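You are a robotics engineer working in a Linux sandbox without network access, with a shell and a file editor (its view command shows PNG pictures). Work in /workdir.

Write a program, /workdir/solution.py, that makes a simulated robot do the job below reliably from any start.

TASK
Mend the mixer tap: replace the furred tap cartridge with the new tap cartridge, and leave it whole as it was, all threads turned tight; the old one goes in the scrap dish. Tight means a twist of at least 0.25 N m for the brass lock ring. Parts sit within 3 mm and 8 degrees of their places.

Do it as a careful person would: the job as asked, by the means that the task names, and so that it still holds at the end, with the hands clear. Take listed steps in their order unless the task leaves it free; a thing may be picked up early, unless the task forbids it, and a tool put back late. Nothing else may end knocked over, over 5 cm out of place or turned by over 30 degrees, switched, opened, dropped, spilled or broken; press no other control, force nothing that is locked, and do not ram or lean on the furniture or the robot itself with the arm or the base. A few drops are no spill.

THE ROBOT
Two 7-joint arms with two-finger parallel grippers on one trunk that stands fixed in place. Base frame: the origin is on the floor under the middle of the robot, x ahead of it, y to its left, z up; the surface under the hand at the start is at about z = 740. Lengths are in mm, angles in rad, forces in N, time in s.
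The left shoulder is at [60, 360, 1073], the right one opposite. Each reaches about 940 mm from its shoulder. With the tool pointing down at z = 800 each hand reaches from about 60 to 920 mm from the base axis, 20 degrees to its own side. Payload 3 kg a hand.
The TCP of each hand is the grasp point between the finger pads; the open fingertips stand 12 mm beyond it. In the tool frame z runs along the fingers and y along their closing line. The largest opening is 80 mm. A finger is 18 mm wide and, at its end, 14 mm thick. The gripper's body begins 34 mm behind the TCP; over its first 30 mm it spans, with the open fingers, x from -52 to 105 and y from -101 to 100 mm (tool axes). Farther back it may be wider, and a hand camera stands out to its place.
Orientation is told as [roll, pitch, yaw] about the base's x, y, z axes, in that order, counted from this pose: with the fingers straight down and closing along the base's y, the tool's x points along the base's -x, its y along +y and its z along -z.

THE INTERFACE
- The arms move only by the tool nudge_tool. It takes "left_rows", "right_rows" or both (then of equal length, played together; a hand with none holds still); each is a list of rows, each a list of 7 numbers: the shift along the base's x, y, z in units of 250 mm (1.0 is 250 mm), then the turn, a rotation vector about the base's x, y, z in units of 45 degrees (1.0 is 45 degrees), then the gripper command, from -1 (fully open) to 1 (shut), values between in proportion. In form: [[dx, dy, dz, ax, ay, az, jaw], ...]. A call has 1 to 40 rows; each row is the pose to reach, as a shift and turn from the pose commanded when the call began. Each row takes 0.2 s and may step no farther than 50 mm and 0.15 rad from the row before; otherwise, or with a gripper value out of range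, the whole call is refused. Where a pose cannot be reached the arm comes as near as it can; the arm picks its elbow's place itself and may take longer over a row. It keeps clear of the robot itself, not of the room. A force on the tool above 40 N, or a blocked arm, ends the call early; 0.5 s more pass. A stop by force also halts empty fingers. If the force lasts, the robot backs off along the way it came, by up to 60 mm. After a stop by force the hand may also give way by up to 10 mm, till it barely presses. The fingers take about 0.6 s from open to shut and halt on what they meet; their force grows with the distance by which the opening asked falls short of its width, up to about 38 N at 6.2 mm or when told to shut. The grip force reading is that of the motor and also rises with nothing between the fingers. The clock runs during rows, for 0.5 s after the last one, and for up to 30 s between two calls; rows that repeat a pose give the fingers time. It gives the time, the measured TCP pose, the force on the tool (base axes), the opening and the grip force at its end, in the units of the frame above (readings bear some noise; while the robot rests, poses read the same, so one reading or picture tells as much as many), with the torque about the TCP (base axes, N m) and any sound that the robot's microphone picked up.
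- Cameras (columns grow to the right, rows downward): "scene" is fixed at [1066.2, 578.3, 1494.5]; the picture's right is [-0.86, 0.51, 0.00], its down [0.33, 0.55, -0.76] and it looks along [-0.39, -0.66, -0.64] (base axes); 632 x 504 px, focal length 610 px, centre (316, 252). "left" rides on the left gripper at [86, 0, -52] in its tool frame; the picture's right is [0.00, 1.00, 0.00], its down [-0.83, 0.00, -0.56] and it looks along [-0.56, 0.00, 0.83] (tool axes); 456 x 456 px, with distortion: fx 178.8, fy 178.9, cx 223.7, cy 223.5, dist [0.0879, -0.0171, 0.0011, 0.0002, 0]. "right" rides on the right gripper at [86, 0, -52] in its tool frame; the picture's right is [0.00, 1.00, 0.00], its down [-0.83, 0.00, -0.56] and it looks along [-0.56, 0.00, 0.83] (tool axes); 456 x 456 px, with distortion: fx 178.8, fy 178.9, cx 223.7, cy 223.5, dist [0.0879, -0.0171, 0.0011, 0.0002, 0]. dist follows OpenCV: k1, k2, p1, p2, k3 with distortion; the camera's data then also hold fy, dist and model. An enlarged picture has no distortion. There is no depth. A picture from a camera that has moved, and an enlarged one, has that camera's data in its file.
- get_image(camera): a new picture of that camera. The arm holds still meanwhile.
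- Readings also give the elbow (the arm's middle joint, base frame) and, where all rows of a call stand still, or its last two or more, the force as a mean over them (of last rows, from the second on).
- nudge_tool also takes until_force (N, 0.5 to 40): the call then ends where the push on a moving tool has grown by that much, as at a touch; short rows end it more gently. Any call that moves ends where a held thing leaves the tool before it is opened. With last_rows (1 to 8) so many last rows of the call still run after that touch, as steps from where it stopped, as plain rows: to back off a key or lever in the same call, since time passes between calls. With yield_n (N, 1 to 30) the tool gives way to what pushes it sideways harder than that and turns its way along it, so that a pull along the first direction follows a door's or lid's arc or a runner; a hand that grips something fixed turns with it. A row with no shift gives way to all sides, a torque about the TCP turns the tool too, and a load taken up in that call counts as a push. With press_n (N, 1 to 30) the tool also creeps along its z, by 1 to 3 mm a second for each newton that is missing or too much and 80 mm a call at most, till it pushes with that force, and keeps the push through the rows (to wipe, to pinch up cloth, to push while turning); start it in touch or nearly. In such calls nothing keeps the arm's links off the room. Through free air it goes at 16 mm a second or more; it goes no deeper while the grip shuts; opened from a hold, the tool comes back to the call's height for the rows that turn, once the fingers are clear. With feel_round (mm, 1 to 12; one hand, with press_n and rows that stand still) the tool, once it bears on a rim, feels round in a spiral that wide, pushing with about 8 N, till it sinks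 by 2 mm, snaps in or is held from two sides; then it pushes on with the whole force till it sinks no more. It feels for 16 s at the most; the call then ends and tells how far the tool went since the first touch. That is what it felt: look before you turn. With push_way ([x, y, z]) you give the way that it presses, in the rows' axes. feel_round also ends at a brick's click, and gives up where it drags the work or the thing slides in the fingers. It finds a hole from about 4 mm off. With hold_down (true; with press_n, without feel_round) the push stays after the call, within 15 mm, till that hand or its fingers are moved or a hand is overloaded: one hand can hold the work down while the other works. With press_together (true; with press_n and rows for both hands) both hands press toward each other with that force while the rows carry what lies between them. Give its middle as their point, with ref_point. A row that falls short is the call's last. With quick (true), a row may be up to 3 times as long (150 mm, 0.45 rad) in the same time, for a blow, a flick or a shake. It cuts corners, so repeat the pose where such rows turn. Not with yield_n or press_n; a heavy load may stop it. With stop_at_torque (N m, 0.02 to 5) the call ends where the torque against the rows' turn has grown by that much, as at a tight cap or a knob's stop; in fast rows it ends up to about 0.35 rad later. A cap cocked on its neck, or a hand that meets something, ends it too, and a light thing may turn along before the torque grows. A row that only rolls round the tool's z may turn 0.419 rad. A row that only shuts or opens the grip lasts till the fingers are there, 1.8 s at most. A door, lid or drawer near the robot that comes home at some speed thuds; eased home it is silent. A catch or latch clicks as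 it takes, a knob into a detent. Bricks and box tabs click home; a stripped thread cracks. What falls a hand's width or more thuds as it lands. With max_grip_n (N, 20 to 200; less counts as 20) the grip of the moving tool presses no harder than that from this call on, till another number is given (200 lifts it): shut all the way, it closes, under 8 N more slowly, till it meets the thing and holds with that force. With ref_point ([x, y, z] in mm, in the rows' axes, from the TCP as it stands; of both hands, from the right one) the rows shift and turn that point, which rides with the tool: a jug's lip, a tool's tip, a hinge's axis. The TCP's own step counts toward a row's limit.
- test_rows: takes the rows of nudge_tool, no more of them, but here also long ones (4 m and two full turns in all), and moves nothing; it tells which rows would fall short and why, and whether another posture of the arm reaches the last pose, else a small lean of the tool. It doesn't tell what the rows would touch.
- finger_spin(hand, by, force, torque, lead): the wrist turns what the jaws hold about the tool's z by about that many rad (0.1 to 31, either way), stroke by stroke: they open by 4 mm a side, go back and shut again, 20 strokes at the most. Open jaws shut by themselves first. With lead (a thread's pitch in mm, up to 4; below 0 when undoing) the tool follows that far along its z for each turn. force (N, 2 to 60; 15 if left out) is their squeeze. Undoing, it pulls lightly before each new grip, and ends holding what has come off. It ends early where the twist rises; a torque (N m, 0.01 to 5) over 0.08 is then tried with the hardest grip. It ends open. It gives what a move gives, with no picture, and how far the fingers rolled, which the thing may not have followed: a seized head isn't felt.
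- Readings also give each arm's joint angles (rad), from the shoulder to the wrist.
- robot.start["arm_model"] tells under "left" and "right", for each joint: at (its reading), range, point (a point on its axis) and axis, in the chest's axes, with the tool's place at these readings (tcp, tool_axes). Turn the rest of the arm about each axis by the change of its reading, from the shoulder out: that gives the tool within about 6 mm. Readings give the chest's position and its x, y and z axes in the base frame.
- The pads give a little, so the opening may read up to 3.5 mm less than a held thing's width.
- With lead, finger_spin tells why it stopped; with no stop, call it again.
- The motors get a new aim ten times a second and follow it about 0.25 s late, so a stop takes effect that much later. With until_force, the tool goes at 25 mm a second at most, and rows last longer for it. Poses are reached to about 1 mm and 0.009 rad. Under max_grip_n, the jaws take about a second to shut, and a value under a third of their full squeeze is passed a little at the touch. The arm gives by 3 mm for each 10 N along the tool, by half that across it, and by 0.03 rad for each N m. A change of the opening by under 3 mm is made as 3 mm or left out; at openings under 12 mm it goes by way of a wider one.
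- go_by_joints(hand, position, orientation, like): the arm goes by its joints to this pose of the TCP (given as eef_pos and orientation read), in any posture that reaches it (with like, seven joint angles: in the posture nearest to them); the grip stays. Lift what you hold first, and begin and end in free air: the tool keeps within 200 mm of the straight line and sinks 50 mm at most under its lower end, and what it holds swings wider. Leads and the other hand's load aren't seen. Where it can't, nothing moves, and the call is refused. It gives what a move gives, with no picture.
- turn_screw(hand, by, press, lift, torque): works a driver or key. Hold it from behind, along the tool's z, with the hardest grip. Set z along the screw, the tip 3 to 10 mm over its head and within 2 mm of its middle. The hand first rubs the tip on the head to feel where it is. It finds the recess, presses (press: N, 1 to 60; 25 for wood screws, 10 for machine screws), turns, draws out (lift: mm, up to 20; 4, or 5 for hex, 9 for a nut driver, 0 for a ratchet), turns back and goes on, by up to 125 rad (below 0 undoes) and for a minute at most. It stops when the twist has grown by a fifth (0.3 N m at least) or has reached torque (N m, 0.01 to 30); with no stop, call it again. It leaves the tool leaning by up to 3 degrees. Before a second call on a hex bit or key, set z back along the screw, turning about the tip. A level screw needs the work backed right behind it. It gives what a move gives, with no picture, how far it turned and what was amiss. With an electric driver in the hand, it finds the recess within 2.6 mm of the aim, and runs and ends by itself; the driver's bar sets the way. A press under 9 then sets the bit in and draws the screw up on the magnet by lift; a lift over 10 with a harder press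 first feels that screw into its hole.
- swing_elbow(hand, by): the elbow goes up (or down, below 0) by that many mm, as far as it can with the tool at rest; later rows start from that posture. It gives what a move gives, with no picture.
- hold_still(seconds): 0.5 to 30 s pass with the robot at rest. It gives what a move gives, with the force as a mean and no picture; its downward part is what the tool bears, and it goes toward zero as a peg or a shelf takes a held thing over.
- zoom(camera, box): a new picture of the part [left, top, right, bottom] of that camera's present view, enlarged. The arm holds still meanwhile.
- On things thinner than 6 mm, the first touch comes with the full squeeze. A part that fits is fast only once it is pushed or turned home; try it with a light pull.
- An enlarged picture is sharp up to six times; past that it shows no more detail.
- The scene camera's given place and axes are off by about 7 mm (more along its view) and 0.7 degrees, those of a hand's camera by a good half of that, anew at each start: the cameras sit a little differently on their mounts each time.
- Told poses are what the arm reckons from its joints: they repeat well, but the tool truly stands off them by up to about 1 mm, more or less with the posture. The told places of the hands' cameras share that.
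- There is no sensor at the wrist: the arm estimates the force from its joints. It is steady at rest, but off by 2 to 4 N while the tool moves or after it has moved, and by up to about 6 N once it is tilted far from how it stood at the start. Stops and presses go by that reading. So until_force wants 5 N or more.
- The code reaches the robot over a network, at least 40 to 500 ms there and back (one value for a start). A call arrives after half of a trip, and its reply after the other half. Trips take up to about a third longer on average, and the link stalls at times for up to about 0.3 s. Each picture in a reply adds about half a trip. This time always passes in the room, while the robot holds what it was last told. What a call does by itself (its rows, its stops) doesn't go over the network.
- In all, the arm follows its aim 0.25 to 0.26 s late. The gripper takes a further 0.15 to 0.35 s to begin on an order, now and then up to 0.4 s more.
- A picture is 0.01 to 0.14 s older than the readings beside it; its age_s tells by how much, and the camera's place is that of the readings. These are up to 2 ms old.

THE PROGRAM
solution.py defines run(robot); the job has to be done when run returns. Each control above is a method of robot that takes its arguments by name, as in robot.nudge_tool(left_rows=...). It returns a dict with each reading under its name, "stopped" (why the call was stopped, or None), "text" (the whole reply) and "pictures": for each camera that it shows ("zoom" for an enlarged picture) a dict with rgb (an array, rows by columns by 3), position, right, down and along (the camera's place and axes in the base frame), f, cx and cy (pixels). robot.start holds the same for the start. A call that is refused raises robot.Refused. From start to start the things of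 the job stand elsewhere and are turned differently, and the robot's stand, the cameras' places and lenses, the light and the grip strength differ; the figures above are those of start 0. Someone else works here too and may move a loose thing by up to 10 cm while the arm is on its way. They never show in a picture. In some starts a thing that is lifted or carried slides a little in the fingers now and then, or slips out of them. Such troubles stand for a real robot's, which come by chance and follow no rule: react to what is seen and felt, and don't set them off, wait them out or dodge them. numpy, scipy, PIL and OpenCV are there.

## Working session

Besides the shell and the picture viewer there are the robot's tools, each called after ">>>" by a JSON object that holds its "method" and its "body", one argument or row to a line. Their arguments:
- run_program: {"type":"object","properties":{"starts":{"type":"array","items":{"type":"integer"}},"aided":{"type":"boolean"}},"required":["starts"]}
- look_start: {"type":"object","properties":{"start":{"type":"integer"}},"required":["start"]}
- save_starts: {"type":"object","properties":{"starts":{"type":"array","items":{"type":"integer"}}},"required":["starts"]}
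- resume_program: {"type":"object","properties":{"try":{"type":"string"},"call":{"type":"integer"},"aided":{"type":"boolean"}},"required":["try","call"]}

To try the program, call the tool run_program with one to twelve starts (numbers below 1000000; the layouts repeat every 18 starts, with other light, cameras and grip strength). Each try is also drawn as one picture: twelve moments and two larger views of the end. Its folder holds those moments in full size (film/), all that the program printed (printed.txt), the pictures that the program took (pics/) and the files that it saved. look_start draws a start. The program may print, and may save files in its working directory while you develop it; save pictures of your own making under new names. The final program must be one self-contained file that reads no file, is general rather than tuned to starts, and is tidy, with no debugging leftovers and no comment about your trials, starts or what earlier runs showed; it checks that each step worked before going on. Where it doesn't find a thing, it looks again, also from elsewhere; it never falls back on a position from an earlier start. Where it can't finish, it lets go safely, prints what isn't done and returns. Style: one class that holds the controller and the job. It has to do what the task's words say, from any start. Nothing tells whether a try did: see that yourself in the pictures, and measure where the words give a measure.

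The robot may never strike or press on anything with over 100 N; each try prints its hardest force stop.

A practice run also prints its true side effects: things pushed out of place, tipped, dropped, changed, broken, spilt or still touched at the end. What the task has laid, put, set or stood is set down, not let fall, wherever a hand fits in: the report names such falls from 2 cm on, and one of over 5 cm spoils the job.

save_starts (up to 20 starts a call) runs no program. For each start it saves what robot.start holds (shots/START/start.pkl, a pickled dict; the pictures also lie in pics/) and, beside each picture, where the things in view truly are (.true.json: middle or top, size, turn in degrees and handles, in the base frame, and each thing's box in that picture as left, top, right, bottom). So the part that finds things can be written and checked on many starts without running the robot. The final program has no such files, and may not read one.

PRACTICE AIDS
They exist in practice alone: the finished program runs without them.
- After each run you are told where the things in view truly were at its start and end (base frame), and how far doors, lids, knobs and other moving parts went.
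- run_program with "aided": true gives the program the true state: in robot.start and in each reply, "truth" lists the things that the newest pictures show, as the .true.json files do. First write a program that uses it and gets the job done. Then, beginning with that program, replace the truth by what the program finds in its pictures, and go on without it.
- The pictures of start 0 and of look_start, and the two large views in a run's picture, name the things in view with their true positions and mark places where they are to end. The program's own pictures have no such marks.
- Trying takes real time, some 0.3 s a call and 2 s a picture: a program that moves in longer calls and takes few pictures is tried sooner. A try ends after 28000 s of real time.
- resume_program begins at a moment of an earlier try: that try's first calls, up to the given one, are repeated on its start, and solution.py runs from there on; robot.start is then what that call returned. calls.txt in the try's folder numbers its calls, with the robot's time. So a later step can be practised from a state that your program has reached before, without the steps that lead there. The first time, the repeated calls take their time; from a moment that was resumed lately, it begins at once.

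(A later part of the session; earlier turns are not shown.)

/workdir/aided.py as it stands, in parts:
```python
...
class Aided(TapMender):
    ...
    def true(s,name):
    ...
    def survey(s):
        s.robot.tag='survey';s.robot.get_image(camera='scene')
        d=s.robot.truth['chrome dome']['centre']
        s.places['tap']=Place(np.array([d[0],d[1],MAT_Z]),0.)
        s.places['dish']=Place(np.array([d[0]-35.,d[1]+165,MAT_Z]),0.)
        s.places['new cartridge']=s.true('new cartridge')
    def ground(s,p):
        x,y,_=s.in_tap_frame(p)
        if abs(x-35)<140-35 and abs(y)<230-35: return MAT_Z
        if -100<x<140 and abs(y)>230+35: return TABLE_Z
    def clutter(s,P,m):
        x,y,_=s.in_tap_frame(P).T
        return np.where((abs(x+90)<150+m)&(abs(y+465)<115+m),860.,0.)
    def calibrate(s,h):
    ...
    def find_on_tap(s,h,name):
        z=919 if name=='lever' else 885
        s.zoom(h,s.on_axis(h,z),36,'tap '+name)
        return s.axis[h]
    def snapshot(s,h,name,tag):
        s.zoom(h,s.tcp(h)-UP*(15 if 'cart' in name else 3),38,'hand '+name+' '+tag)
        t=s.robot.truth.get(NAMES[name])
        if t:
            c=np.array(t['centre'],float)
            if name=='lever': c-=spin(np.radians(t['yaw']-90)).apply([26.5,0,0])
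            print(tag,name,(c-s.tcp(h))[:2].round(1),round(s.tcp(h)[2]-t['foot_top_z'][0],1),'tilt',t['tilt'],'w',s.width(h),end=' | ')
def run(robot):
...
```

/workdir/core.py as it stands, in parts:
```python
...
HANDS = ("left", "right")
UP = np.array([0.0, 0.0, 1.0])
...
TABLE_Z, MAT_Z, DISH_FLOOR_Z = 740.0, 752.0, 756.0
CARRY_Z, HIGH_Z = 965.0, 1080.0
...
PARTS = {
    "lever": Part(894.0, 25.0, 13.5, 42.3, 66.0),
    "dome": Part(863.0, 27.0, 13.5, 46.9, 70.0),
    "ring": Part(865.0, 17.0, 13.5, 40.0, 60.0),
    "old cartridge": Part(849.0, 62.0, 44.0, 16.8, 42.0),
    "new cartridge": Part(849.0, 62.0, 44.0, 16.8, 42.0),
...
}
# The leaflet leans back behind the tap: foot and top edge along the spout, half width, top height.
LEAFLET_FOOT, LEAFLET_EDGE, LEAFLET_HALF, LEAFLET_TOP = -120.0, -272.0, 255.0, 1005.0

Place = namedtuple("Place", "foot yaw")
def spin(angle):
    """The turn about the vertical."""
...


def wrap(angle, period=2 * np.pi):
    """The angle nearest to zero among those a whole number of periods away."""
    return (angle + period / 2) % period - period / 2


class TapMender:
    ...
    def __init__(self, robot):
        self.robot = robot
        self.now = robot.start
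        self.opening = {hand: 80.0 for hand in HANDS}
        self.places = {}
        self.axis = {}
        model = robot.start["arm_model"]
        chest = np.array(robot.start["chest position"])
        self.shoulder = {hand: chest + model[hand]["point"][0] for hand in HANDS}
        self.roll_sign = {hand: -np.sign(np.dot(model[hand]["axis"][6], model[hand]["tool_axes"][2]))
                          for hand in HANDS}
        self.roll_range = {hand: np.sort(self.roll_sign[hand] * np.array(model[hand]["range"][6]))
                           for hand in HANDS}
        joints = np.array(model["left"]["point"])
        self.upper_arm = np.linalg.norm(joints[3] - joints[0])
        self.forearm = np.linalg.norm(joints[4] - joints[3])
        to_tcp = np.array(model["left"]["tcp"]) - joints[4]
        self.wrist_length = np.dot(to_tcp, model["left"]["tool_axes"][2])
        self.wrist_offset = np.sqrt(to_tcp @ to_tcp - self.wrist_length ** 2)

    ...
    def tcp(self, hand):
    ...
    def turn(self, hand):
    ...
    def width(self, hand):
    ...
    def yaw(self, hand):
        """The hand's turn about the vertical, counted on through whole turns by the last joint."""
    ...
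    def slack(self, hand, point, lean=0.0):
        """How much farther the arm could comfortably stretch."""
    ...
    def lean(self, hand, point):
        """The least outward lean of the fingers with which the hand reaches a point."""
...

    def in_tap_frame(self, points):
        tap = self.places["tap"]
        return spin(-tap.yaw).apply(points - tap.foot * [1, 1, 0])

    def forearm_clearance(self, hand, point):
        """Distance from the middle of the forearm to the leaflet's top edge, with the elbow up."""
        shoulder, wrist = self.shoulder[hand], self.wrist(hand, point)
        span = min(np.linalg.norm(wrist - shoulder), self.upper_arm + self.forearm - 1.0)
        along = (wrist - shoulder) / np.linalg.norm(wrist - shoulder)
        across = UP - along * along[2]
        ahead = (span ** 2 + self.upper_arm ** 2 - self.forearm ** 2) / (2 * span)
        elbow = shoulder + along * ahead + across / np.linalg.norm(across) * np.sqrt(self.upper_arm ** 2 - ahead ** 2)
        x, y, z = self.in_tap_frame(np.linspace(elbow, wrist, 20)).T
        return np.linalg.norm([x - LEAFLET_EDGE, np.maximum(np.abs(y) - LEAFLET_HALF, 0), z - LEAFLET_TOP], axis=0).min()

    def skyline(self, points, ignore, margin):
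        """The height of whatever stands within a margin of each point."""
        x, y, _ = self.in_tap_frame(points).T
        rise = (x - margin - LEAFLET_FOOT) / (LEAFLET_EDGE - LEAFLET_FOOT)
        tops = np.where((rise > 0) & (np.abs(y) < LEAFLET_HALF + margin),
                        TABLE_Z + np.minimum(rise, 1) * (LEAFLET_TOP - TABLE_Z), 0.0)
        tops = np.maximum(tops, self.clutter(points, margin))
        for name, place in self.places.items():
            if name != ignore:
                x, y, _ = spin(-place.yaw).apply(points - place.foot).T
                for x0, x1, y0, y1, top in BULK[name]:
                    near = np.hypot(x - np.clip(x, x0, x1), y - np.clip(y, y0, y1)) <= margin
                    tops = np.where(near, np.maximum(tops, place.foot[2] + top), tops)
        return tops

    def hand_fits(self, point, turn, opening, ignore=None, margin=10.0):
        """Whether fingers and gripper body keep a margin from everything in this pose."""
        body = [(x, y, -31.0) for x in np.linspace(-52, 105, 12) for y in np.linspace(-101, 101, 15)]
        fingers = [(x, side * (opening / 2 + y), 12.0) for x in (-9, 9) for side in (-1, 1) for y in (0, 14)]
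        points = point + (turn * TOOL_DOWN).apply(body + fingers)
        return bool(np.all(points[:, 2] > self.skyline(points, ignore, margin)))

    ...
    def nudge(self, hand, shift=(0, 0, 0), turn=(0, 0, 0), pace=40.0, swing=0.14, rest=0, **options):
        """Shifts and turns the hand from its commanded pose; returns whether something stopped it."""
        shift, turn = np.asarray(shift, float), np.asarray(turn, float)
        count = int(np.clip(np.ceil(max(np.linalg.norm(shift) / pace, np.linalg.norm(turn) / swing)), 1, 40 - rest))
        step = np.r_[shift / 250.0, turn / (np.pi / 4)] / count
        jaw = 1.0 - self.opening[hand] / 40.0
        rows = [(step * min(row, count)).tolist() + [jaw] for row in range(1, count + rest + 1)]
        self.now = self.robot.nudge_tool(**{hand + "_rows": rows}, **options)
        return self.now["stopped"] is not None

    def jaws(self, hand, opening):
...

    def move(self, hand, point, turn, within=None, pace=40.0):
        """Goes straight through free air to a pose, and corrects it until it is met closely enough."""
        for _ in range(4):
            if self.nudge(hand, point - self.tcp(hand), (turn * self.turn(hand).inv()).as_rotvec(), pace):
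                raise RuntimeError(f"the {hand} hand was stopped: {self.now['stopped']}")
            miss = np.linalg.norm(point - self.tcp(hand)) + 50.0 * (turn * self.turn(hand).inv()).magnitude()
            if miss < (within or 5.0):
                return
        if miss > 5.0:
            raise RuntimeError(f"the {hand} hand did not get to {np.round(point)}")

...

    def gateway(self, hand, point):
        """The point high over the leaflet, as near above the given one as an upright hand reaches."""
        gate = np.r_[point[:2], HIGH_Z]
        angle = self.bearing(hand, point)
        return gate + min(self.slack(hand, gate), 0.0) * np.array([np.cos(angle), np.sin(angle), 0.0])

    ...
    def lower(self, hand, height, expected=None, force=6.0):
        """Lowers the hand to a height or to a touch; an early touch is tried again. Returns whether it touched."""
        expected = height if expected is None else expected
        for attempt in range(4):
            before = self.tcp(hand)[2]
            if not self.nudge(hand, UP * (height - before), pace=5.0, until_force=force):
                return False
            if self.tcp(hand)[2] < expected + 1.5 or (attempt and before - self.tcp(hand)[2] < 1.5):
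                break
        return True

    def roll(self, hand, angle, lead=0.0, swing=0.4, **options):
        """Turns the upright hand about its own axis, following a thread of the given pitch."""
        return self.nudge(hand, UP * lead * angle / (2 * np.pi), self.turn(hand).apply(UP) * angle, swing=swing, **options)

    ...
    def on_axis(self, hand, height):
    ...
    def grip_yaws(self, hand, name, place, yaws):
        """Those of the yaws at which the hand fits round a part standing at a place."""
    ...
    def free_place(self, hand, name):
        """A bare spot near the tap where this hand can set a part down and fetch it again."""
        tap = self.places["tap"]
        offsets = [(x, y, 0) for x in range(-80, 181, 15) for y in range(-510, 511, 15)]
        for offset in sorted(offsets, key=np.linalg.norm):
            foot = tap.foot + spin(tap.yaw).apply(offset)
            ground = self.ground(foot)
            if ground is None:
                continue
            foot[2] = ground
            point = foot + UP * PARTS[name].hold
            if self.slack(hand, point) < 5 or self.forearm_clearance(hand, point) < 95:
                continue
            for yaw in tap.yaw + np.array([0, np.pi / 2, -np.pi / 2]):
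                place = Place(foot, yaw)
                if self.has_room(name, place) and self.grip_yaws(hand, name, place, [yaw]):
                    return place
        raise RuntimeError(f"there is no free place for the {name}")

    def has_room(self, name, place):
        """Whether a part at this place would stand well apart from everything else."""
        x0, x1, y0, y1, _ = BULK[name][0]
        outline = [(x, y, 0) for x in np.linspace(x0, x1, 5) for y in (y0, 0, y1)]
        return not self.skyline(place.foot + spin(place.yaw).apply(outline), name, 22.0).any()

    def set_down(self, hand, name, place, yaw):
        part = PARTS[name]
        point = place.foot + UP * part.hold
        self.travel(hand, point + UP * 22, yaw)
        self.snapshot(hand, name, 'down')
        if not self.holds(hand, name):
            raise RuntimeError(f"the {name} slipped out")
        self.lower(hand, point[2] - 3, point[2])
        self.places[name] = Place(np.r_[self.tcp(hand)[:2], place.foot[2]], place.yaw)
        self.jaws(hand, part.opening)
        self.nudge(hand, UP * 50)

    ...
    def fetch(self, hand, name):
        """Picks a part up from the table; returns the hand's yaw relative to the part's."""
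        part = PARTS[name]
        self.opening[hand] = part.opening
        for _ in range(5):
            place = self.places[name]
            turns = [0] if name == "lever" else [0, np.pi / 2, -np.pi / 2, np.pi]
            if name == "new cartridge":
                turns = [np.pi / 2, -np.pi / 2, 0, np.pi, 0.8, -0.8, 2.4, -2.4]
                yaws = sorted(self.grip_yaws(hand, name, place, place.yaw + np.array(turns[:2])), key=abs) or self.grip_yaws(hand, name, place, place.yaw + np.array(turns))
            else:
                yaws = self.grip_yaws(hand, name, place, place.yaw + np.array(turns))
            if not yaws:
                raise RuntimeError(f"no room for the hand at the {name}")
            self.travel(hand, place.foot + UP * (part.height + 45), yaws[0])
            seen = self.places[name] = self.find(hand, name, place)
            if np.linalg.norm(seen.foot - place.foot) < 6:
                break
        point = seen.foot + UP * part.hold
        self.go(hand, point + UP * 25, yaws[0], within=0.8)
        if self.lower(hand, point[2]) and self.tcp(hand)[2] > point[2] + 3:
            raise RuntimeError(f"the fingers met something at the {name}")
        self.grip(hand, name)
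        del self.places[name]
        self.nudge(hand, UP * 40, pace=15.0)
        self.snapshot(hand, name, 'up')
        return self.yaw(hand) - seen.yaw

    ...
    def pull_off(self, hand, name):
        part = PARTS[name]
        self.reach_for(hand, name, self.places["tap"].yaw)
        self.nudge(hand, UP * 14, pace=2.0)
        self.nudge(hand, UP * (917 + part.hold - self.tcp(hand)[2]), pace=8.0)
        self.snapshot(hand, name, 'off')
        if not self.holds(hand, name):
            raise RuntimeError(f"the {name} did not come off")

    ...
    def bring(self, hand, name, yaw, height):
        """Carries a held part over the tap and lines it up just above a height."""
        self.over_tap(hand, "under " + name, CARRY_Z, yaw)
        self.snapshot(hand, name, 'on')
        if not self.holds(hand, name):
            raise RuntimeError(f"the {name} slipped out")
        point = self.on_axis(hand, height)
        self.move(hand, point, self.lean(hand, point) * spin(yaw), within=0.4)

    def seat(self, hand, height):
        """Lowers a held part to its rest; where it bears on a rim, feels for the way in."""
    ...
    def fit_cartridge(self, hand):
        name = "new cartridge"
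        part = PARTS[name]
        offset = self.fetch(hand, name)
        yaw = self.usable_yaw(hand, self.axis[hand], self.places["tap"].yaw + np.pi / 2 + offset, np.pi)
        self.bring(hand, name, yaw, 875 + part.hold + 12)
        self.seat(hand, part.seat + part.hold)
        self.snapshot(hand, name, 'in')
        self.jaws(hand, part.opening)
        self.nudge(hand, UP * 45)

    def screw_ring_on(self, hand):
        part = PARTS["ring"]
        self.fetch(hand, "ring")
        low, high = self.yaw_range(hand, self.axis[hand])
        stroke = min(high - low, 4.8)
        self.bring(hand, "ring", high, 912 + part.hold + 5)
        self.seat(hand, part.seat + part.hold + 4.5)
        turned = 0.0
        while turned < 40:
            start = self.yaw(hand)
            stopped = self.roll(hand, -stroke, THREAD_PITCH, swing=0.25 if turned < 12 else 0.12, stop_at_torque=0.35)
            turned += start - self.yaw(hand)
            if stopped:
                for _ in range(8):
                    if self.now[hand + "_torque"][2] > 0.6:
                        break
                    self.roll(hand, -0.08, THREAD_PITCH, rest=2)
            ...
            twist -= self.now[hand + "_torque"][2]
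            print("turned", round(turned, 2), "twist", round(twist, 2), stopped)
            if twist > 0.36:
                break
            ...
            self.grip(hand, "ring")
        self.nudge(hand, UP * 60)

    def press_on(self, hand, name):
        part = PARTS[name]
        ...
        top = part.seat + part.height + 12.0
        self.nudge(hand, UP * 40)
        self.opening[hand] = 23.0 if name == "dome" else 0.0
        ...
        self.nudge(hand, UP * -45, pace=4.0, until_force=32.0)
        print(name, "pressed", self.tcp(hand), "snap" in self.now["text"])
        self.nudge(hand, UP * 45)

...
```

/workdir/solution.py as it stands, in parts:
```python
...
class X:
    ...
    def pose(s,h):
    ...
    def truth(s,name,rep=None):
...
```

View /workdir/tmp/m.png

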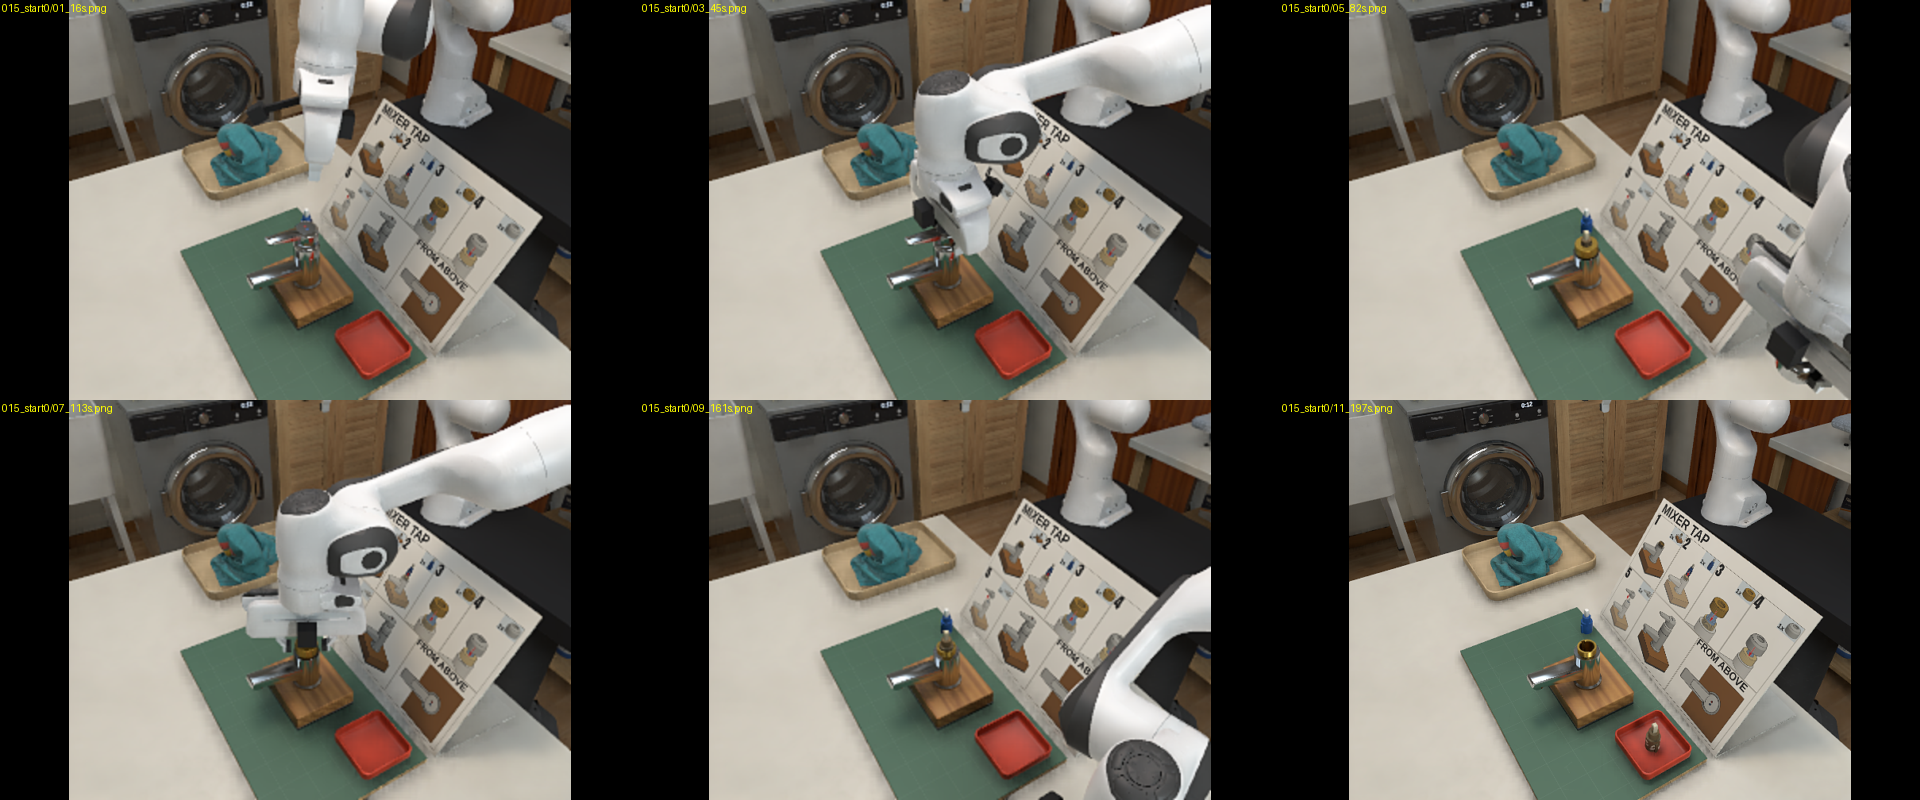

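```bash
cd /workdir; python3 - <<'E'
s=open('core.py').read()
def rep(a,b,n=1):
    global s
    assert s.count(a)>=1,a
    s=s.replace(a,b)
rep('''# The leaflet leans back behind the tap: foot and top edge along the spout, half width, top height.
LEAFLET_FOOT, LEAFLET_EDGE, LEAFLET_HALF, LEAFLET_TOP = -120.0, -272.0, 255.0, 1005.0
''','''# The leaflet leans back from its foot: half its width, how far back its top edge lies, and how high.
LEAFLET_HALF, LEAFLET_BACK, LEAFLET_RISE = 210.0, 153.0, 265.0
''')
rep('''        self.places = {}
''','''        self.aim = {hand: (self.tcp(hand), self.turn(hand)) for hand in HANDS}
        self.places = {}
        self.leaflet = None
''')
rep('''    def in_tap_frame(self, points):
        tap = self.places["tap"]
        return spin(-tap.yaw).apply(points - tap.foot * [1, 1, 0])

''','')
rep('''def wrap(angle''','''def local(points, place):
    """Points as seen from a place."""
    return spin(-place.yaw).apply(points - place.foot)


def wrap(angle''')
rep('''        x, y, z = self.in_tap_frame(np.linspace(elbow, wrist, 20)).T
        return np.linalg.norm([x - LEAFLET_EDGE, np.maximum(np.abs(y) - LEAFLET_HALF, 0), z - LEAFLET_TOP], axis=0).min()
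''','''        x, y, z = local(np.linspace(elbow, wrist, 20), self.leaflet).T
        return np.linalg.norm([x + LEAFLET_BACK, np.maximum(np.abs(y) - LEAFLET_HALF, 0), z - LEAFLET_RISE], axis=0).min()
''')
rep('''        x, y, _ = self.in_tap_frame(points).T
        rise = (x - margin - LEAFLET_FOOT) / (LEAFLET_EDGE - LEAFLET_FOOT)
''','''        x, y, _ = local(points, self.leaflet).T
        rise = (margin - x) / LEAFLET_BACK
''')
rep("TABLE_Z + np.minimum(rise, 1) * (LEAFLET_TOP - TABLE_Z)","TABLE_Z + np.minimum(rise, 1) * LEAFLET_RISE")
rep("x, y, _ = spin(-place.yaw).apply(points - place.foot).T","x, y, _ = local(points, place).T")
rep('''        body = [(x, y, -31.0) for x in np.linspace(-52, 105, 12) for y in np.linspace(-101, 101, 15)]
''','''        body = [(x, y, -31.0) for x in np.linspace(-32, 32, 5) for y in np.linspace(-101, 101, 15)]
        body += [(x, y, -31.0) for x in np.linspace(-52, 105, 12) for y in (-24, -8, 8, 24)]
''')
rep('''        return self.now["stopped"] is not None
''','''        stopped = self.now["stopped"] is not None
        point, attitude = self.aim[hand]
        if not stopped:
            self.aim[hand] = (point + shift, Rotation.from_rotvec(turn) * attitude)
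        elif "on the row's line" in self.now["text"] and not turn.any():
            self.aim[hand] = (point + shift * np.dot(self.tcp(hand) - point, shift) / np.dot(shift, shift), attitude)
        else:
            self.aim[hand] = (self.tcp(hand), self.turn(hand))
        return stopped
''')
a=s.index('    def move(self');b=s.index('    def gateway')
s=s[:a]+'''    def is_at_aim(self, hand):
        """Whether the unloaded hand stands where it was sent; if not, its aim is reckoned anew from the readings."""
        point, attitude = self.aim[hand]
        if np.abs(point - self.tcp(hand)).max() < 1.6 and (attitude * self.turn(hand).inv()).magnitude() < 0.025:
            return True
        self.aim[hand] = (self.tcp(hand), self.turn(hand))
        return False

    def move(self, hand, point, turn, pace=40.0):
        """Goes straight through free air to a pose."""
        for _ in range(3):
            start, attitude = self.aim[hand]
            if self.nudge(hand, point - start, (turn * attitude.inv()).as_rotvec(), pace):
                raise RuntimeError(f"the {hand} hand was stopped: {self.now['stopped']}")
            if self.is_at_aim(hand):
                return
        if np.linalg.norm(point - self.tcp(hand)) > 4.0:
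            raise RuntimeError(f"the {hand} hand did not get to {np.round(point)}")

    def rise(self, hand, by, pace=25.0):
        """Goes straight up out of a contact into free air."""
        self.nudge(hand, UP * by, pace=pace)
        self.is_at_aim(hand)

    def go(self, hand, point, yaw):
        """As move, with the fingers as nearly straight down as the reach allows."""
        here, now = self.tcp(hand), self.yaw(hand)
        if abs(yaw - now) > 2.8:
            self.go(hand, (here + point) / 2, (now + yaw) / 2)
        self.move(hand, point, self.lean(hand, point) * spin(yaw))

    def travel(self, hand, point, yaw):
        """Goes up, across over everything on the table, and down to a pose."""
        here = self.tcp(hand)
        if np.linalg.norm(point[:2] - here[:2]) > 25.0 or abs(yaw - self.yaw(hand)) > 0.3:
            if here[2] < CARRY_Z - 15:
                self.go(hand, np.r_[here[:2], CARRY_Z], self.yaw(hand))
            if here[2] > HIGH_Z - 10 and point[2] < HIGH_Z - 10:
                self.go(hand, self.gateway(hand, point), yaw)
            if point[2] < CARRY_Z - 15:
                self.go(hand, np.r_[point[:2], CARRY_Z], yaw)
        self.go(hand, point, yaw)

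'''+s[b:]
import re
s=re.sub(r', within=[0-9.]+','',s)
rep("UP * (height - before), pace=5.0","UP * (height - self.aim[hand][0][2]), pace=5.0")
rep("self.turn(hand).apply(UP) * angle","self.aim[hand][1].apply(UP) * angle")
rep("self.nudge(hand, UP * 50)","self.rise(hand, 50)")
rep("self.nudge(hand, UP * 45)","self.rise(hand, 45)")
rep("self.nudge(hand, UP * 40)","self.rise(hand, 40)")
rep("self.nudge(hand, UP * 60)","self.rise(hand, 60)")
rep("self.nudge(hand, UP * 40, pace=15.0)","self.rise(hand, 40, pace=15.0)")
rep('''        self.nudge(hand, UP * 14, pace=2.0)
''','''        self.nudge(hand, UP * 12, pace=1.5, rest=2)
        if self.now[hand + "_ft_force"][2] < -12:
            print("LIFTED", name, self.now[hand + "_ft_force"], self.tcp(hand))
            self.nudge(hand, UP * -12, pace=1.5)
            raise RuntimeError("the tap lifts")
''')
rep('''                turns = [np.pi / 2, -np.pi / 2, 0, np.pi, 0.8, -0.8, 2.4, -2.4]
                yaws = sorted(self.grip_yaws(hand, name, place, place.yaw + np.array(turns[:2])), key=abs) or self.grip_yaws(hand, name, place, place.yaw + np.array(turns))
''','''                turns = np.array([side * np.pi / 2 + off for off in (0, .25, -.25, .5, -.5, .8, -.8, 1.2, -1.2, 1.57) for side in (1, -1)])
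                yaws = sorted(self.grip_yaws(hand, name, place, place.yaw + turns[:2]), key=abs) or self.grip_yaws(hand, name, place, place.yaw + turns)
''')
open('core.py','w').write(s)
s=open('aided.py').read()
rep('''        s.places['new cartridge']=s.true('new cartridge')
''','''        s.places['new cartridge']=s.true('new cartridge')
        L=s.robot.truth['mixer tap leaflet'];y=np.radians(L['yaw']-90)
        s.leaflet=Place(np.r_[L['centre'][:2],740.]+spin(y).apply([96.5,0,0]),y)
''')
rep("s.in_tap_frame(p)","local(p,s.places['tap'])");rep("s.in_tap_frame(P)","local(P,s.places['tap'])")
rep("<115+m),860.,0.)","<115+m),np.where(y<-365+m,860.,775.),0.)")
rep("        return s.axis[h]\n","""        t=s.robot.truth.get('mixer tap body')
        if t:
            y=np.radians(t['yaw']-90);c=np.array(t['centre'],float)-spin(y).apply([27.4,0,0])
            if np.abs(c-s.axis[h])[:2].max()>1.0: print('TAP MOVED',(c-s.axis[h])[:2].round(1),t['yaw']);return c
        return s.axis[h]
""")
open('aided.py','w').write(s)
E
cat core.py aided.py > solution.py; python3 -c "import solution"
```

```text
(no output)
```

>>> {"method": "run_program", "body": {
  "starts": [18,30],
  "aided": true
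}}

```text
start 18: the program ran to its end; ended at 366 s after 229 calls; force stops 0; side effects: none; picture: runs/017_start18/film.png
truly, at the start (base frame, mm): new tap cartridge middle [690.0, -108.0, 783.0], turned 8.0 degrees; chrome dome middle [774.0, 40.0, 877.0], turned 90.0 degrees; tap lever middle [801.0, 40.0, 910.0], turned 90.0 degrees; mixer scrap top [739.0, 205.0, 756.0], turned 90.0 degrees; teal t-shirt middle [693.0, -428.0, 776.0], its own corners (two of the hem, then the upper outer ends) [[689.0, -349.0, 745.0], [697.0, -421.0, 745.0], [595.0, -477.0, 745.0], [770.0, -373.0, 745.0]], the middle of its top edge [670.0, -512.0, 749.0], 21% lying open; mixer tap leaflet middle [548.0, 66.0, 873.0], turned 87.0 degrees
truly, at the end (base frame, mm): new tap cartridge middle [774.0, 39.0, 880.0], turned -90.0 degrees; chrome dome middle [774.0, 39.0, 877.0], turned 90.0 degrees; tap lever middle [801.0, 40.0, 910.0], turned 90.0 degrees; furred tap cartridge middle [740.0, 204.0, 787.0], turned 90.0 degrees; mixer scrap top [739.0, 205.0, 756.0], turned 90.0 degrees; teal t-shirt middle [693.0, -428.0, 776.0], its own corners (two of the hem, then the upper outer ends) [[689.0, -349.0, 745.0], [697.0, -421.0, 745.0], [595.0, -477.0, 745.0], [770.0, -373.0, 745.0]], the middle of its top edge [670.0, -512.0, 749.0], 21% lying open; ironing tray middle [684.0, -425.0, 755.0], turned 180.0 degrees
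off lever [ 0.1 -0.9] 12.8 tilt 0 w 42.1 | down lever [0.5 0.2] 12.3 tilt 0 w 42.1 | off dome [ 0.6 -0.5] 12.9 tilt 0 w 46.9 | down dome [ 0.5 -0.5] 13.5 tilt 0 w 46.9 | off ring [-0.1  0. ] 14.2 tilt 0 w 40.0 | down ring [-0.5 -0.3] 14.8 tilt 0 w 40.0 | off old cartridge [ 0.  -0.7] 44.6 tilt 0 w 16.8 | down old cartridge [ 0.1 -0.6] 44.5 tilt 0 w 16.8 | up new cartridge [-0.8  0.3] 44.7 tilt 2 w 16.8 | on new cartridge [2.1 1.4] 46.0 tilt 9 w 16.8 | in new cartridge [0.8 0.7] 44.0 tilt 2 w 16.8 | up ring [0.2 0.3] 13.2 tilt 0 w 39.8 | on ring [0.5 0.8] 13.5 tilt 0 w 39.8 | turned 4.8 twist 0.05 False
turned 9.6 twist -0.06 False
turned 14.4 twist 0.09 False
turned 19.15 twist 0.81 True
up dome [ 0.1 -0.2] 13.3 tilt 0 w 46.9 | on dome [-0.4 -0.9] 13.1 tilt 0 w 46.9 | dome pressed [774.9  39.9 902.2] True
up lever [0.  0.2] 12.6 tilt 0 w 42.1 | on lever [-0.2 -0.8] 12.9 tilt 0 w 42.1 | lever pressed [774.6  38.9 931.5] True
time 366.2 calls 229

start 30: the program ran to its end; ended at 51 s after 38 calls; force stops 0; side effects: mixer lever is still touched; picture: runs/017_start30/film.png
truly, at the start (base frame, mm): new tap cartridge middle [683.0, -282.0, 783.0], turned -44.0 degrees; chrome dome middle [774.0, -60.0, 877.0], turned 90.0 degrees; tap lever middle [801.0, -60.0, 910.0], turned 90.0 degrees; mixer scrap top [739.0, 105.0, 756.0], turned 90.0 degrees; scrap dish middle [739.0, 105.0, 763.0], turned 90.0 degrees; mixer tap leaflet middle [554.0, -25.0, 873.0], turned 90.0 degrees
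truly, at the end (base frame, mm): new tap cartridge middle [683.0, -282.0, 783.0], turned -44.0 degrees; brass lock ring middle [774.0, -60.0, 873.0], turned 90.0 degrees; chrome dome middle [774.0, -60.0, 877.0], turned 90.0 degrees; tap lever middle [801.0, -60.0, 934.0], turned 90.0 degrees; furred tap cartridge middle [774.0, -60.0, 880.0], turned 90.0 degrees; mixer scrap top [739.0, 105.0, 756.0], turned 90.0 degrees; mixer tap body middle [801.0, -60.0, 813.0], turned 90.0 degrees; tap mending board middle [809.0, -60.0, 746.0], turned 90.0 degrees; mixer tap leaflet middle [554.0, -25.0, 873.0], turned 90.0 degrees; scrap dish middle [739.0, 105.0, 763.0], turned 90.0 degrees
off lever [0.2 0.9] 13.4 tilt 0 w 42.2 | FAIL there is no free place for the lever 37
time 49.9 calls 38
```

```bash
cd /workdir; grep -v '^      ' runs/017_start18/log.txt | grep -E 'fit_cartridge|screw_ring_on|press_on' | grep -v -E 'zoom|get_image|travel' | sed -e 's/^\([0-9]* [0-9.]*\) [a-z_]*\//\1 /' | cut -c1-330 | awk 'NR>3 && (NR<12 || (NR>36 && NR<72))'
```

```text
124 186.2 fetch/rise r 3 [0.0, 0.0, 40.0] 0.0  -> [689.8, -109.3, 835.7] [-0.002, 0.002, 2.512] F [0.4, 0.6, -0.2] Tz -0.17 w 16.8 g 32.1 el 1264.0 
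130 192.7 bring/move r 1 [0.0, -0.0, -34.0] -0.0  -> [774.2, 39.1, 931.3] [-0.037, -0.113, 0.806] F [1.0, 1.3, 0.3] Tz 0.0 w 16.8 g 32.0 el 1160.0 
131 194.3 seat/lower r 9 [-0.0, -0.0, -42.0] 0.0 {'until_force': 6.0} -> [773.8, 39.0, 918.2] [-0.037, -0.112, 0.806] F [-0.4, 0.6, 0.8] Tz 0.0 w 16.8 g 32.3 el 1156.0 ["stopped in row 5 (right hand): the force on the tool changed by as much as was asked; the commanded pose now lies on the row's line, as far along as t"]
132 195.5 seat/lower r 6 [-0.0, -0.0, -29.2] 0.0 {'until_force': 6.0} -> [773.8, 39.1, 918.2] [-0.037, -0.112, 0.806] F [-0.1, 0.2, 0.5] Tz 0.04 w 16.8 g 31.9 el 1156.0 ["stopped in row 2 (right hand): the force on the tool changed by as much as was asked; the commanded pose now lies on the row's line, as far along as t"]
133 209.2 seat r 3 [0.0, 0.0, 0.0] 0.0 {'press_n': 10.0, 'feel_round': 3.0} -> [773.2, 40.3, 893.0] [-0.025, -0.126, 0.812] F [0.4, 0.3, 1.8] Tz -0.11 w 16.8 g 32.1 el 1151.1 ['the right tool went since the first touch: [-0.6, 1.2, -25.0]', 'stopped in row 3 (right hand): it sank and bears again, or is held from two sides; the c
135 210.5 jaws r 1 [0.0, 0.0, 0.0] 0.0  -> [773.1, 40.2, 892.9] [-0.025, -0.126, 0.812] F [0.8, 0.9, 0.1] Tz -0.11 w 41.9 g 0.0 el 1151.1 
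136 211.5 rise r 2 [0.0, 0.0, 45.0] 0.0  -> [773.2, 40.5, 937.6] [-0.025, -0.126, 0.812] F [1.2, 1.5, -1.1] Tz -0.07 w 41.9 g 0.1 el 1166.0 
145 226.0 fetch/go/move l 1 [0.8, -0.3, -23.5] 0.0  -> [770.2, 413.5, 778.2] [0.0, -0.002, 1.571] F [0.3, 1.2, -1.9] Tz -0.05 w 59.6 g 0.1 el 1203.9 
176 291.7 jaws l 1 [0.0, 0.0, 0.0] 0.0  -> [773.8, 39.7, 878.4] [-0.002, 0.003, 2.789] F [-0.1, 2.2, -0.7] Tz -0.1 w 53.6 g 0.1 el 1155.1 
177 292.9 screw_ring_on l 3 [0.0, 0.0, 0.0] 0.0  -> [773.8, 39.6, 878.4] [-0.002, 0.003, 2.789] F [0.0, 2.1, -0.4] Tz -0.1 w 53.6 g 0.0 el 1155.1 
178 294.2 rise l 3 [0.0, 0.0, 60.0] 0.0  -> [773.5, 39.7, 938.3] [-0.002, 0.003, 2.789] F [-0.9, 0.8, -2.0] Tz -0.07 w 53.6 g 0.0 el 1177.2 
186 305.5 fetch/go/move l 1 [0.1, -0.8, -33.5] 0.0  -> [693.9, 369.2, 779.5] [-0.002, -0.004, -0.012] F [1.0, 1.8, -0.3] Tz -0.04 w 69.7 g 0.0 el 1261.9 
187 307.2 fetch/lower l 5 [-0.0, -0.0, -25.0] 0.0 {'until_force': 6.0} -> [693.7, 368.9, 752.8] [-0.002, -0.004, -0.012] F [0.9, 0.5, -0.4] Tz 0.01 w 69.7 g 0.1 el 1245.9 
188 309.1 fetch/grip/jaws l 1 [0.0, 0.0, 0.0] 0.0  -> [693.6, 368.9, 753.0] [-0.002, -0.004, -0.005] F [0.4, 1.0, 0.0] Tz -0.02 w 46.9 g 32.1 el 1245.9 
189 310.4 fetch/rise l 3 [0.0, 0.0, 40.0] 0.0  -> [693.9, 369.2, 793.3] [-0.002, -0.002, -0.005] F [0.8, 0.6, -2.2] Tz -0.16 w 46.9 g 31.6 el 1269.9 
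195 316.2 bring/move l 1 [0.0, 0.0, -34.5] 0.0  -> [774.1, 40.9, 930.3] [0.0, 0.0, -0.005] F [0.4, 1.8, -2.2] Tz 0.03 w 46.9 g 32.5 el 1188.9 
196 318.7 seat/lower l 12 [-0.0, -0.0, -57.0] 0.0 {'until_force': 6.0} -> [774.0, 40.7, 894.7] [0.0, 0.0, -0.005] F [0.1, 1.6, -1.9] Tz -0.06 w 46.9 g 31.9 el 1177.8 ["stopped in row 9 (left hand): the force on the tool changed by as much as was asked; the commanded pose now lies on the row's line, as far along as th"]
197 319.8 seat/lower l 5 [-0.0, -0.0, -21.2] 0.0 {'until_force': 6.0} -> [774.1, 40.7, 894.7] [0.0, 0.0, -0.005] F [1.1, 1.7, -1.8] Tz -0.04 w 46.9 g 32.0 el 1177.8 ["stopped in row 3 (left hand): the force on the tool changed by as much as was asked; the commanded pose now lies on the row's line, as far along as th"]
198 324.3 seat l 3 [0.0, 0.0, 0.0] 0.0 {'press_n': 10.0, 'feel_round': 3.0} -> [774.5, 40.4, 877.2] [0.0, -0.009, -0.004] F [0.1, 1.0, -1.1] Tz -0.06 w 46.9 g 32.0 el 1172.1 ['the left tool went since the first touch: [0.1, -0.5, -17.4]', 'stopped in row 3 (left hand): it sank and bears again, or is held from two sides; the comm
199 325.3 jaws l 1 [0.0, 0.0, 0.0] 0.0  -> [774.5, 40.5, 877.0] [0.0, -0.009, -0.004] F [0.2, 1.7, -2.6] Tz -0.05 w 69.9 g 0.0 el 1172.1 
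200 326.5 rise l 2 [0.0, 0.0, 40.0] 0.0  -> [774.3, 40.1, 917.0] [0.0, -0.009, -0.004] F [1.1, 0.6, -1.5] Tz -0.02 w 69.9 g 0.1 el 1187.0 
201 327.9 move l 1 [-0.5, -0.4, -1.2] 0.0  -> [773.9, 39.5, 915.2] [0.0, 0.003, -0.003] F [0.0, 0.0, -3.4] Tz 0.06 w 23.0 g 0.1 el 1183.0 
202 330.5 press_on l 12 [-0.0, -0.0, -45.0] 0.0 {'until_force': 32.0} -> [774.9, 39.9, 902.2] [0.0, -0.004, -0.002] F [2.2, 1.7, 1.7] Tz 0.08 w 23.0 g 0.6 el 1179.1 ['heard: snap', "stopped in row 10 (left hand): the force on the tool changed by as much as was asked; the commanded pose now lies on the row's line, as far along as
203 331.5 rise l 2 [0.0, 0.0, 45.0] 0.0  -> [774.1, 39.6, 946.8] [-0.002, -0.004, -0.003] F [0.0, 1.4, -2.8] Tz -0.14 w 23.0 g 0.1 el 1193.8 
209 338.2 fetch/go/move l 1 [0.6, 0.2, -31.5] 0.0  -> [769.5, 339.8, 777.1] [-0.002, 0.002, -0.001] F [-0.4, 1.3, -1.3] Tz -0.11 w 66.0 g 0.0 el 1206.0 
210 339.9 fetch/lower l 5 [-0.0, -0.0, -25.0] 0.0 {'until_force': 6.0} -> [769.2, 339.3, 752.6] [-0.002, 0.0, -0.001] F [-0.1, 1.8, -1.3] Tz 0.05 w 66.0 g 0.0 el 1191.1 
211 341.8 fetch/grip/jaws l 1 [0.0, 0.0, 0.0] 0.0  -> [769.1, 339.8, 752.6] [-0.002, 0.0, -0.001] F [0.2, 1.6, -1.3] Tz 0.04 w 42.1 g 32.4 el 1191.0 
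212 343.1 fetch/rise l 3 [0.0, 0.0, 40.0] 0.0  -> [769.5, 339.8, 792.6] [-0.002, 0.002, -0.001] F [1.0, 2.9, -2.6] Tz -0.16 w 42.1 g 31.4 el 1215.0 
219 350.2 bring/move l 1 [0.0, 0.0, -34.5] 0.0  -> [774.5, 39.7, 930.0] [0.0, 0.0, -0.002] F [0.8, 2.2, -2.9] Tz -0.12 w 42.1 g 32.3 el 1187.8 
220 352.3 seat/lower l 6 [-0.0, -0.0, -26.0] 0.0 {'until_force': 6.0} -> [774.0, 39.5, 908.0] [0.0, 0.0, -0.002] F [0.6, 0.5, -0.8] Tz 0.01 w 42.1 g 31.8 el 1181.0 ["stopped in row 6 (left hand): the force on the tool changed by as much as was asked; the commanded pose now lies on the row's line, as far along as th"]
221 353.7 jaws l 1 [0.0, 0.0, 0.0] 0.0  -> [774.0, 39.5, 908.0] [0.0, 0.0, -0.002] F [0.4, 0.8, -0.7] Tz 0.0 w 66.2 g 0.1 el 1181.0 
222 354.8 rise l 2 [0.0, 0.0, 40.0] 0.0  -> [774.1, 39.7, 947.8] [-0.002, 0.0, -0.002] F [-0.2, 2.2, -1.1] Tz -0.04 w 66.2 g 0.0 el 1191.9 
223 356.6 move l 1 [0.0, 0.0, -3.0] 0.0  -> [774.3, 39.5, 945.0] [-0.002, 0.0, -0.002] F [-1.0, 2.2, -0.7] Tz 0.02 w 0.0 g 24.3 el 1191.0 
224 359.2 press_on l 12 [-0.0, -0.0, -45.0] 0.0 {'until_force': 32.0} -> [774.6, 38.9, 931.5] [-0.002, -0.003, -0.003] F [-0.5, 0.8, 2.2] Tz -0.02 w 0.0 g 24.0 el 1189.2 ['heard: snap', "stopped in row 10 (left hand): the force on the tool changed by as much as was asked; the commanded pose now lies on the row's line, as far alo
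225 360.2 rise l 2 [0.0, 0.0, 45.0] 0.0  -> [774.3, 39.5, 975.8] [-0.002, -0.002, -0.003] F [-0.1, 1.8, -1.6] Tz -0.05 w 0.0 g 24.1 el 1198.0 
```

```bash
cd /workdir; cat > off.py <<'E'
"offline planner harness"
import pickle,sys,numpy as np
exec(open('core.py').read()+open('aided.py').read())
from t1 import truth
class Fake:
    def __init__(s,i):
        s.start=pickle.load(open(f'shots/{i}/start.pkl','rb'));s.truth=truth(i)
    def get_image(s,**k): pass
E
cat > t3.py <<'E'
from off import *
m=Aided(Fake(12));m.survey();h='right';tap=m.places['tap']
for y in range(-120,-345,-15):
    row=''
    for x in range(-80,181,15):
        foot=tap.foot+[x,y,0];g=m.ground(foot)
        if g is None: row+='   .';continue
        foot[2]=g;p=foot+UP*13.5
        if m.slack(h,p)<5: row+='   r';continue
        ok=any(m.has_room('lever',Place(foot,yaw)) and m.grip_yaws(h,'lever',Place(foot,yaw),[yaw]) for yaw in (0,1.57,-1.57))
        row+='%3d%s'%(m.forearm_clearance(h,p),'*' if ok else ' ')
    print(y,row)
E
python3 t3.py
```

```text
-120    . 60  65  69  71  73  72  68  60    r   r   r   r   r   r   .   .   .
-135    . 60  66  70  73  75  74  72  66    r   r   r   r   r   r   .   .   .
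-150    . 63  68  73  77* 78* 78* 77* 72* 64*   r   r   r   r   r   .   .   .
-165    . 66  71  77  81* 83* 83* 82* 79* 71*   r   r   r   r   r   .   .   .
-180    . 71  76  82  85  88  89  88  85* 79*   r   r   r   r   r   .   .   .
-195    .   .   .   .   .   .   .   .   .   .   .   .   .   .   .   .   .   .
-210    .   .   .   .   .   .   .   .   .   .   .   .   .   .   .   .   .   .
-225    .   .   .   .   .   .   .   .   .   .   .   .   .   .   .   .   .   .
-240    .   .   .   .   .   .   .   .   .   .   .   .   .   .   .   .   .   .
-255    .   .   .   .   .   .   .   .   .   .   .   .   .   .   .   .   .   .
-270 113 117 120 123 125 127 127 127 125 122    r   r   r   r   r   .   .   .
-285 123 126 129 132 134 135 136 135 134 130    r   r   r   r   r   .   .   .
-300 134 136 139 141 143 144 144 144 142 138    r   r   r   r   r   .   .   .
-315 144 146 149 151 152 153 153 152 150 146    r   r   r   r   r   .   .   .
-330 155 157 159 160 161 162 162 160 158 154    r   r   r   r   r   .   .   .
```

```bash
cd /workdir; python3 - <<'E'
s=open('core.py').read()
def rep(a,b,n=1):
    global s
    assert s.count(a)>=1,a
    s=s.replace(a,b)
a=s.index('        offsets = [(x, y, 0) for x in range(-80');b=s.index('    def has_room')
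s=s[:a]+'''        spots = []
        for offset in [(x, y, 0) for x in range(-80, 181, 15) for y in range(-510, 511, 15)]:
            foot = tap.foot + spin(tap.yaw).apply(offset)
            ground = self.ground(foot)
            if ground is not None:
                foot[2] = ground
                point = foot + UP * PARTS[name].hold
                clearance = self.forearm_clearance(hand, point)
                if self.slack(hand, point) > 5 and clearance > 75:
                    spots.append((np.linalg.norm(offset) + 8 * max(100 - clearance, 0), foot))
        for _, foot in sorted(spots, key=lambda spot: spot[0]):
            for yaw in tap.yaw + np.array([0, np.pi / 2, -np.pi / 2]):
                place = Place(foot, yaw)
                if self.has_room(name, place) and self.grip_yaws(hand, name, place, [yaw]):
                    return place
        raise RuntimeError(f"there is no free place for the {name}")

'''+s[b:]
rep('''        point = self.on_axis(hand, height)
        self.move(hand, point, self.lean(hand, point) * spin(yaw))
''','''        point = self.on_axis(hand, height)
        lean = self.lean(hand, point)
        self.move(hand, point + lean.apply(UP) * PARTS[name].hold * [1, 1, 0], lean * spin(yaw))
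''')
rep('''        self.seat(hand, part.seat + part.hold)
        self.snapshot(hand, name, 'in')
''','''        self.seat(hand, 866 + part.hold)
        self.nudge(hand, self.on_axis(hand, 860 + part.hold) - self.aim[hand][0], pace=2.0, until_force=12.0)
        self.seat(hand, part.seat + part.hold)
        self.snapshot(hand, name, 'in')
''')
open('core.py','w').write(s)
s=open('aided.py').read()
rep("140-35 and abs(y)<230-35","140-32 and abs(y)<230-32")
rep("end=' | '","file=s.robot.log")
rep("""            print(tag,name,""","""            d=(c-s.tcp(h))[:2];hz=s.tcp(h)[2]-t['foot_top_z'][0]-PARTS[name].hold
            if abs(d).max()>1.5 or abs(hz)>2 or t['tilt']>2: print(tag,name,d.round(1),round(hz,1),'tilt',t['tilt'],'w',s.width(h),'call',s.robot.n,end=' | ')
            print('      ',tag,name,""")
open('aided.py','w').write(s)
s=open('core.py').read()
rep('''            print("turned", round(turned, 2), "twist", round(twist, 2), stopped)
''','''            if stopped: print("turned", round(turned, 2), "twist", round(twist, 2), end=" | ")
''')
rep('''"snap" in self.now["text"])''','''"snap" in self.now["text"], end=" | ")''')
open('core.py','w').write(s)
E
cat core.py aided.py > solution.py; cat > t3.py <<'E'
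from off import *
for i in range(18):
    if i==16: continue
    m=Aided(Fake(i));m.survey();tap=m.places['tap']
    h=max(HANDS, key=lambda hand: m.slack(hand, tap.foot + UP * 150));s=''
    for n in ('lever','dome','ring'):
        p=m.places[n]=m.free_place(h,n);s+=f" {(p.foot-tap.foot)[:2]} {p.yaw:.1f} {m.forearm_clearance(h,p.foot+UP*13):.0f}"
    c=m.places['new cartridge']
    print(i,h,s,np.round(np.degrees(np.array(m.grip_yaws('right','new cartridge',c,c.yaw+np.arange(0,6.28,np.pi/6)))-c.yaw)))
E
time python3 t3.py
```

```text
0 left  [ -5. 315.] 0.0 104 [-80. 330.] 0.0 99 [ -5. 390.] 1.6 146 [150. 180.]
1 left  [ -5. 315.] 0.0 100 [-80. 345.] 0.0 103 [ -5. 390.] 1.6 138 [  -0.   30. -210. -120.  -30.]
2 left  [ 70. 150.] 0.0 164 [ -5. 270.] 1.6 159 [ 85. 270.] -1.6 190 [  0.  30.  60.  90. 120. 150. 180. 210. 240.]
3 right  [ 100. -270.] 1.6 114 [  55. -120.] 1.6 98 [ -65. -270.] -1.6 100 [ 60.  90. 120. 150. 180. 210. 240. 270. 300. 330.]
4 left  [ 70. 150.] 0.0 99 [ -5. 270.] 1.6 126 [ 85. 270.] -1.6 126 [ -0.  30.  60.  90. 120. 150. 180. -60. -30.]
5 left  [ 70. 150.] 0.0 135 [ -5. 270.] 1.6 123 [ 85. 270.] -1.6 142 [   0.   60. -180. -120.  -90.  -60.  -30.]
6 left  [ -5. 285.] 0.0 101 [-80. 315.] 0.0 101 [ -5. 360.] 1.6 138 [  0.  30.  60.  90. 120. 150. -90. -60. -30.]
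7 left  [ 70. 150.] 0.0 101 [ -5. 270.] 1.6 115 [ 85. 270.] -1.6 114 [  0.  30.  60.  90. 120. 150. 180. 210. 240. -30.]
8 right  [ -35. -150.] 0.0 117 [ 130. -195.] 1.6 169 [ 70. 150.] 0.0 90 [180. 210.]
9 left  [ 70. 150.] 0.0 98 [ -5. 270.] 1.6 128 [ 85. 270.] -1.6 130 [120. 150.]
Traceback (most recent call last):
  File "/workdir/t3.py", line 7, in <module>
    p=m.places[n]=m.free_place(h,n);s+=f" {(p.foot-tap.foot)[:2]} {p.yaw:.1f} {m.forearm_clearance(h,p.foot+UP*13):.0f}"
                  ~~~~~~~~~~~~^^^^^
  File "<string>", line 308, in free_place
RuntimeError: there is no free place for the ring

real	0m8.408s
user	0m7.450s
sys	0m0.158s
```

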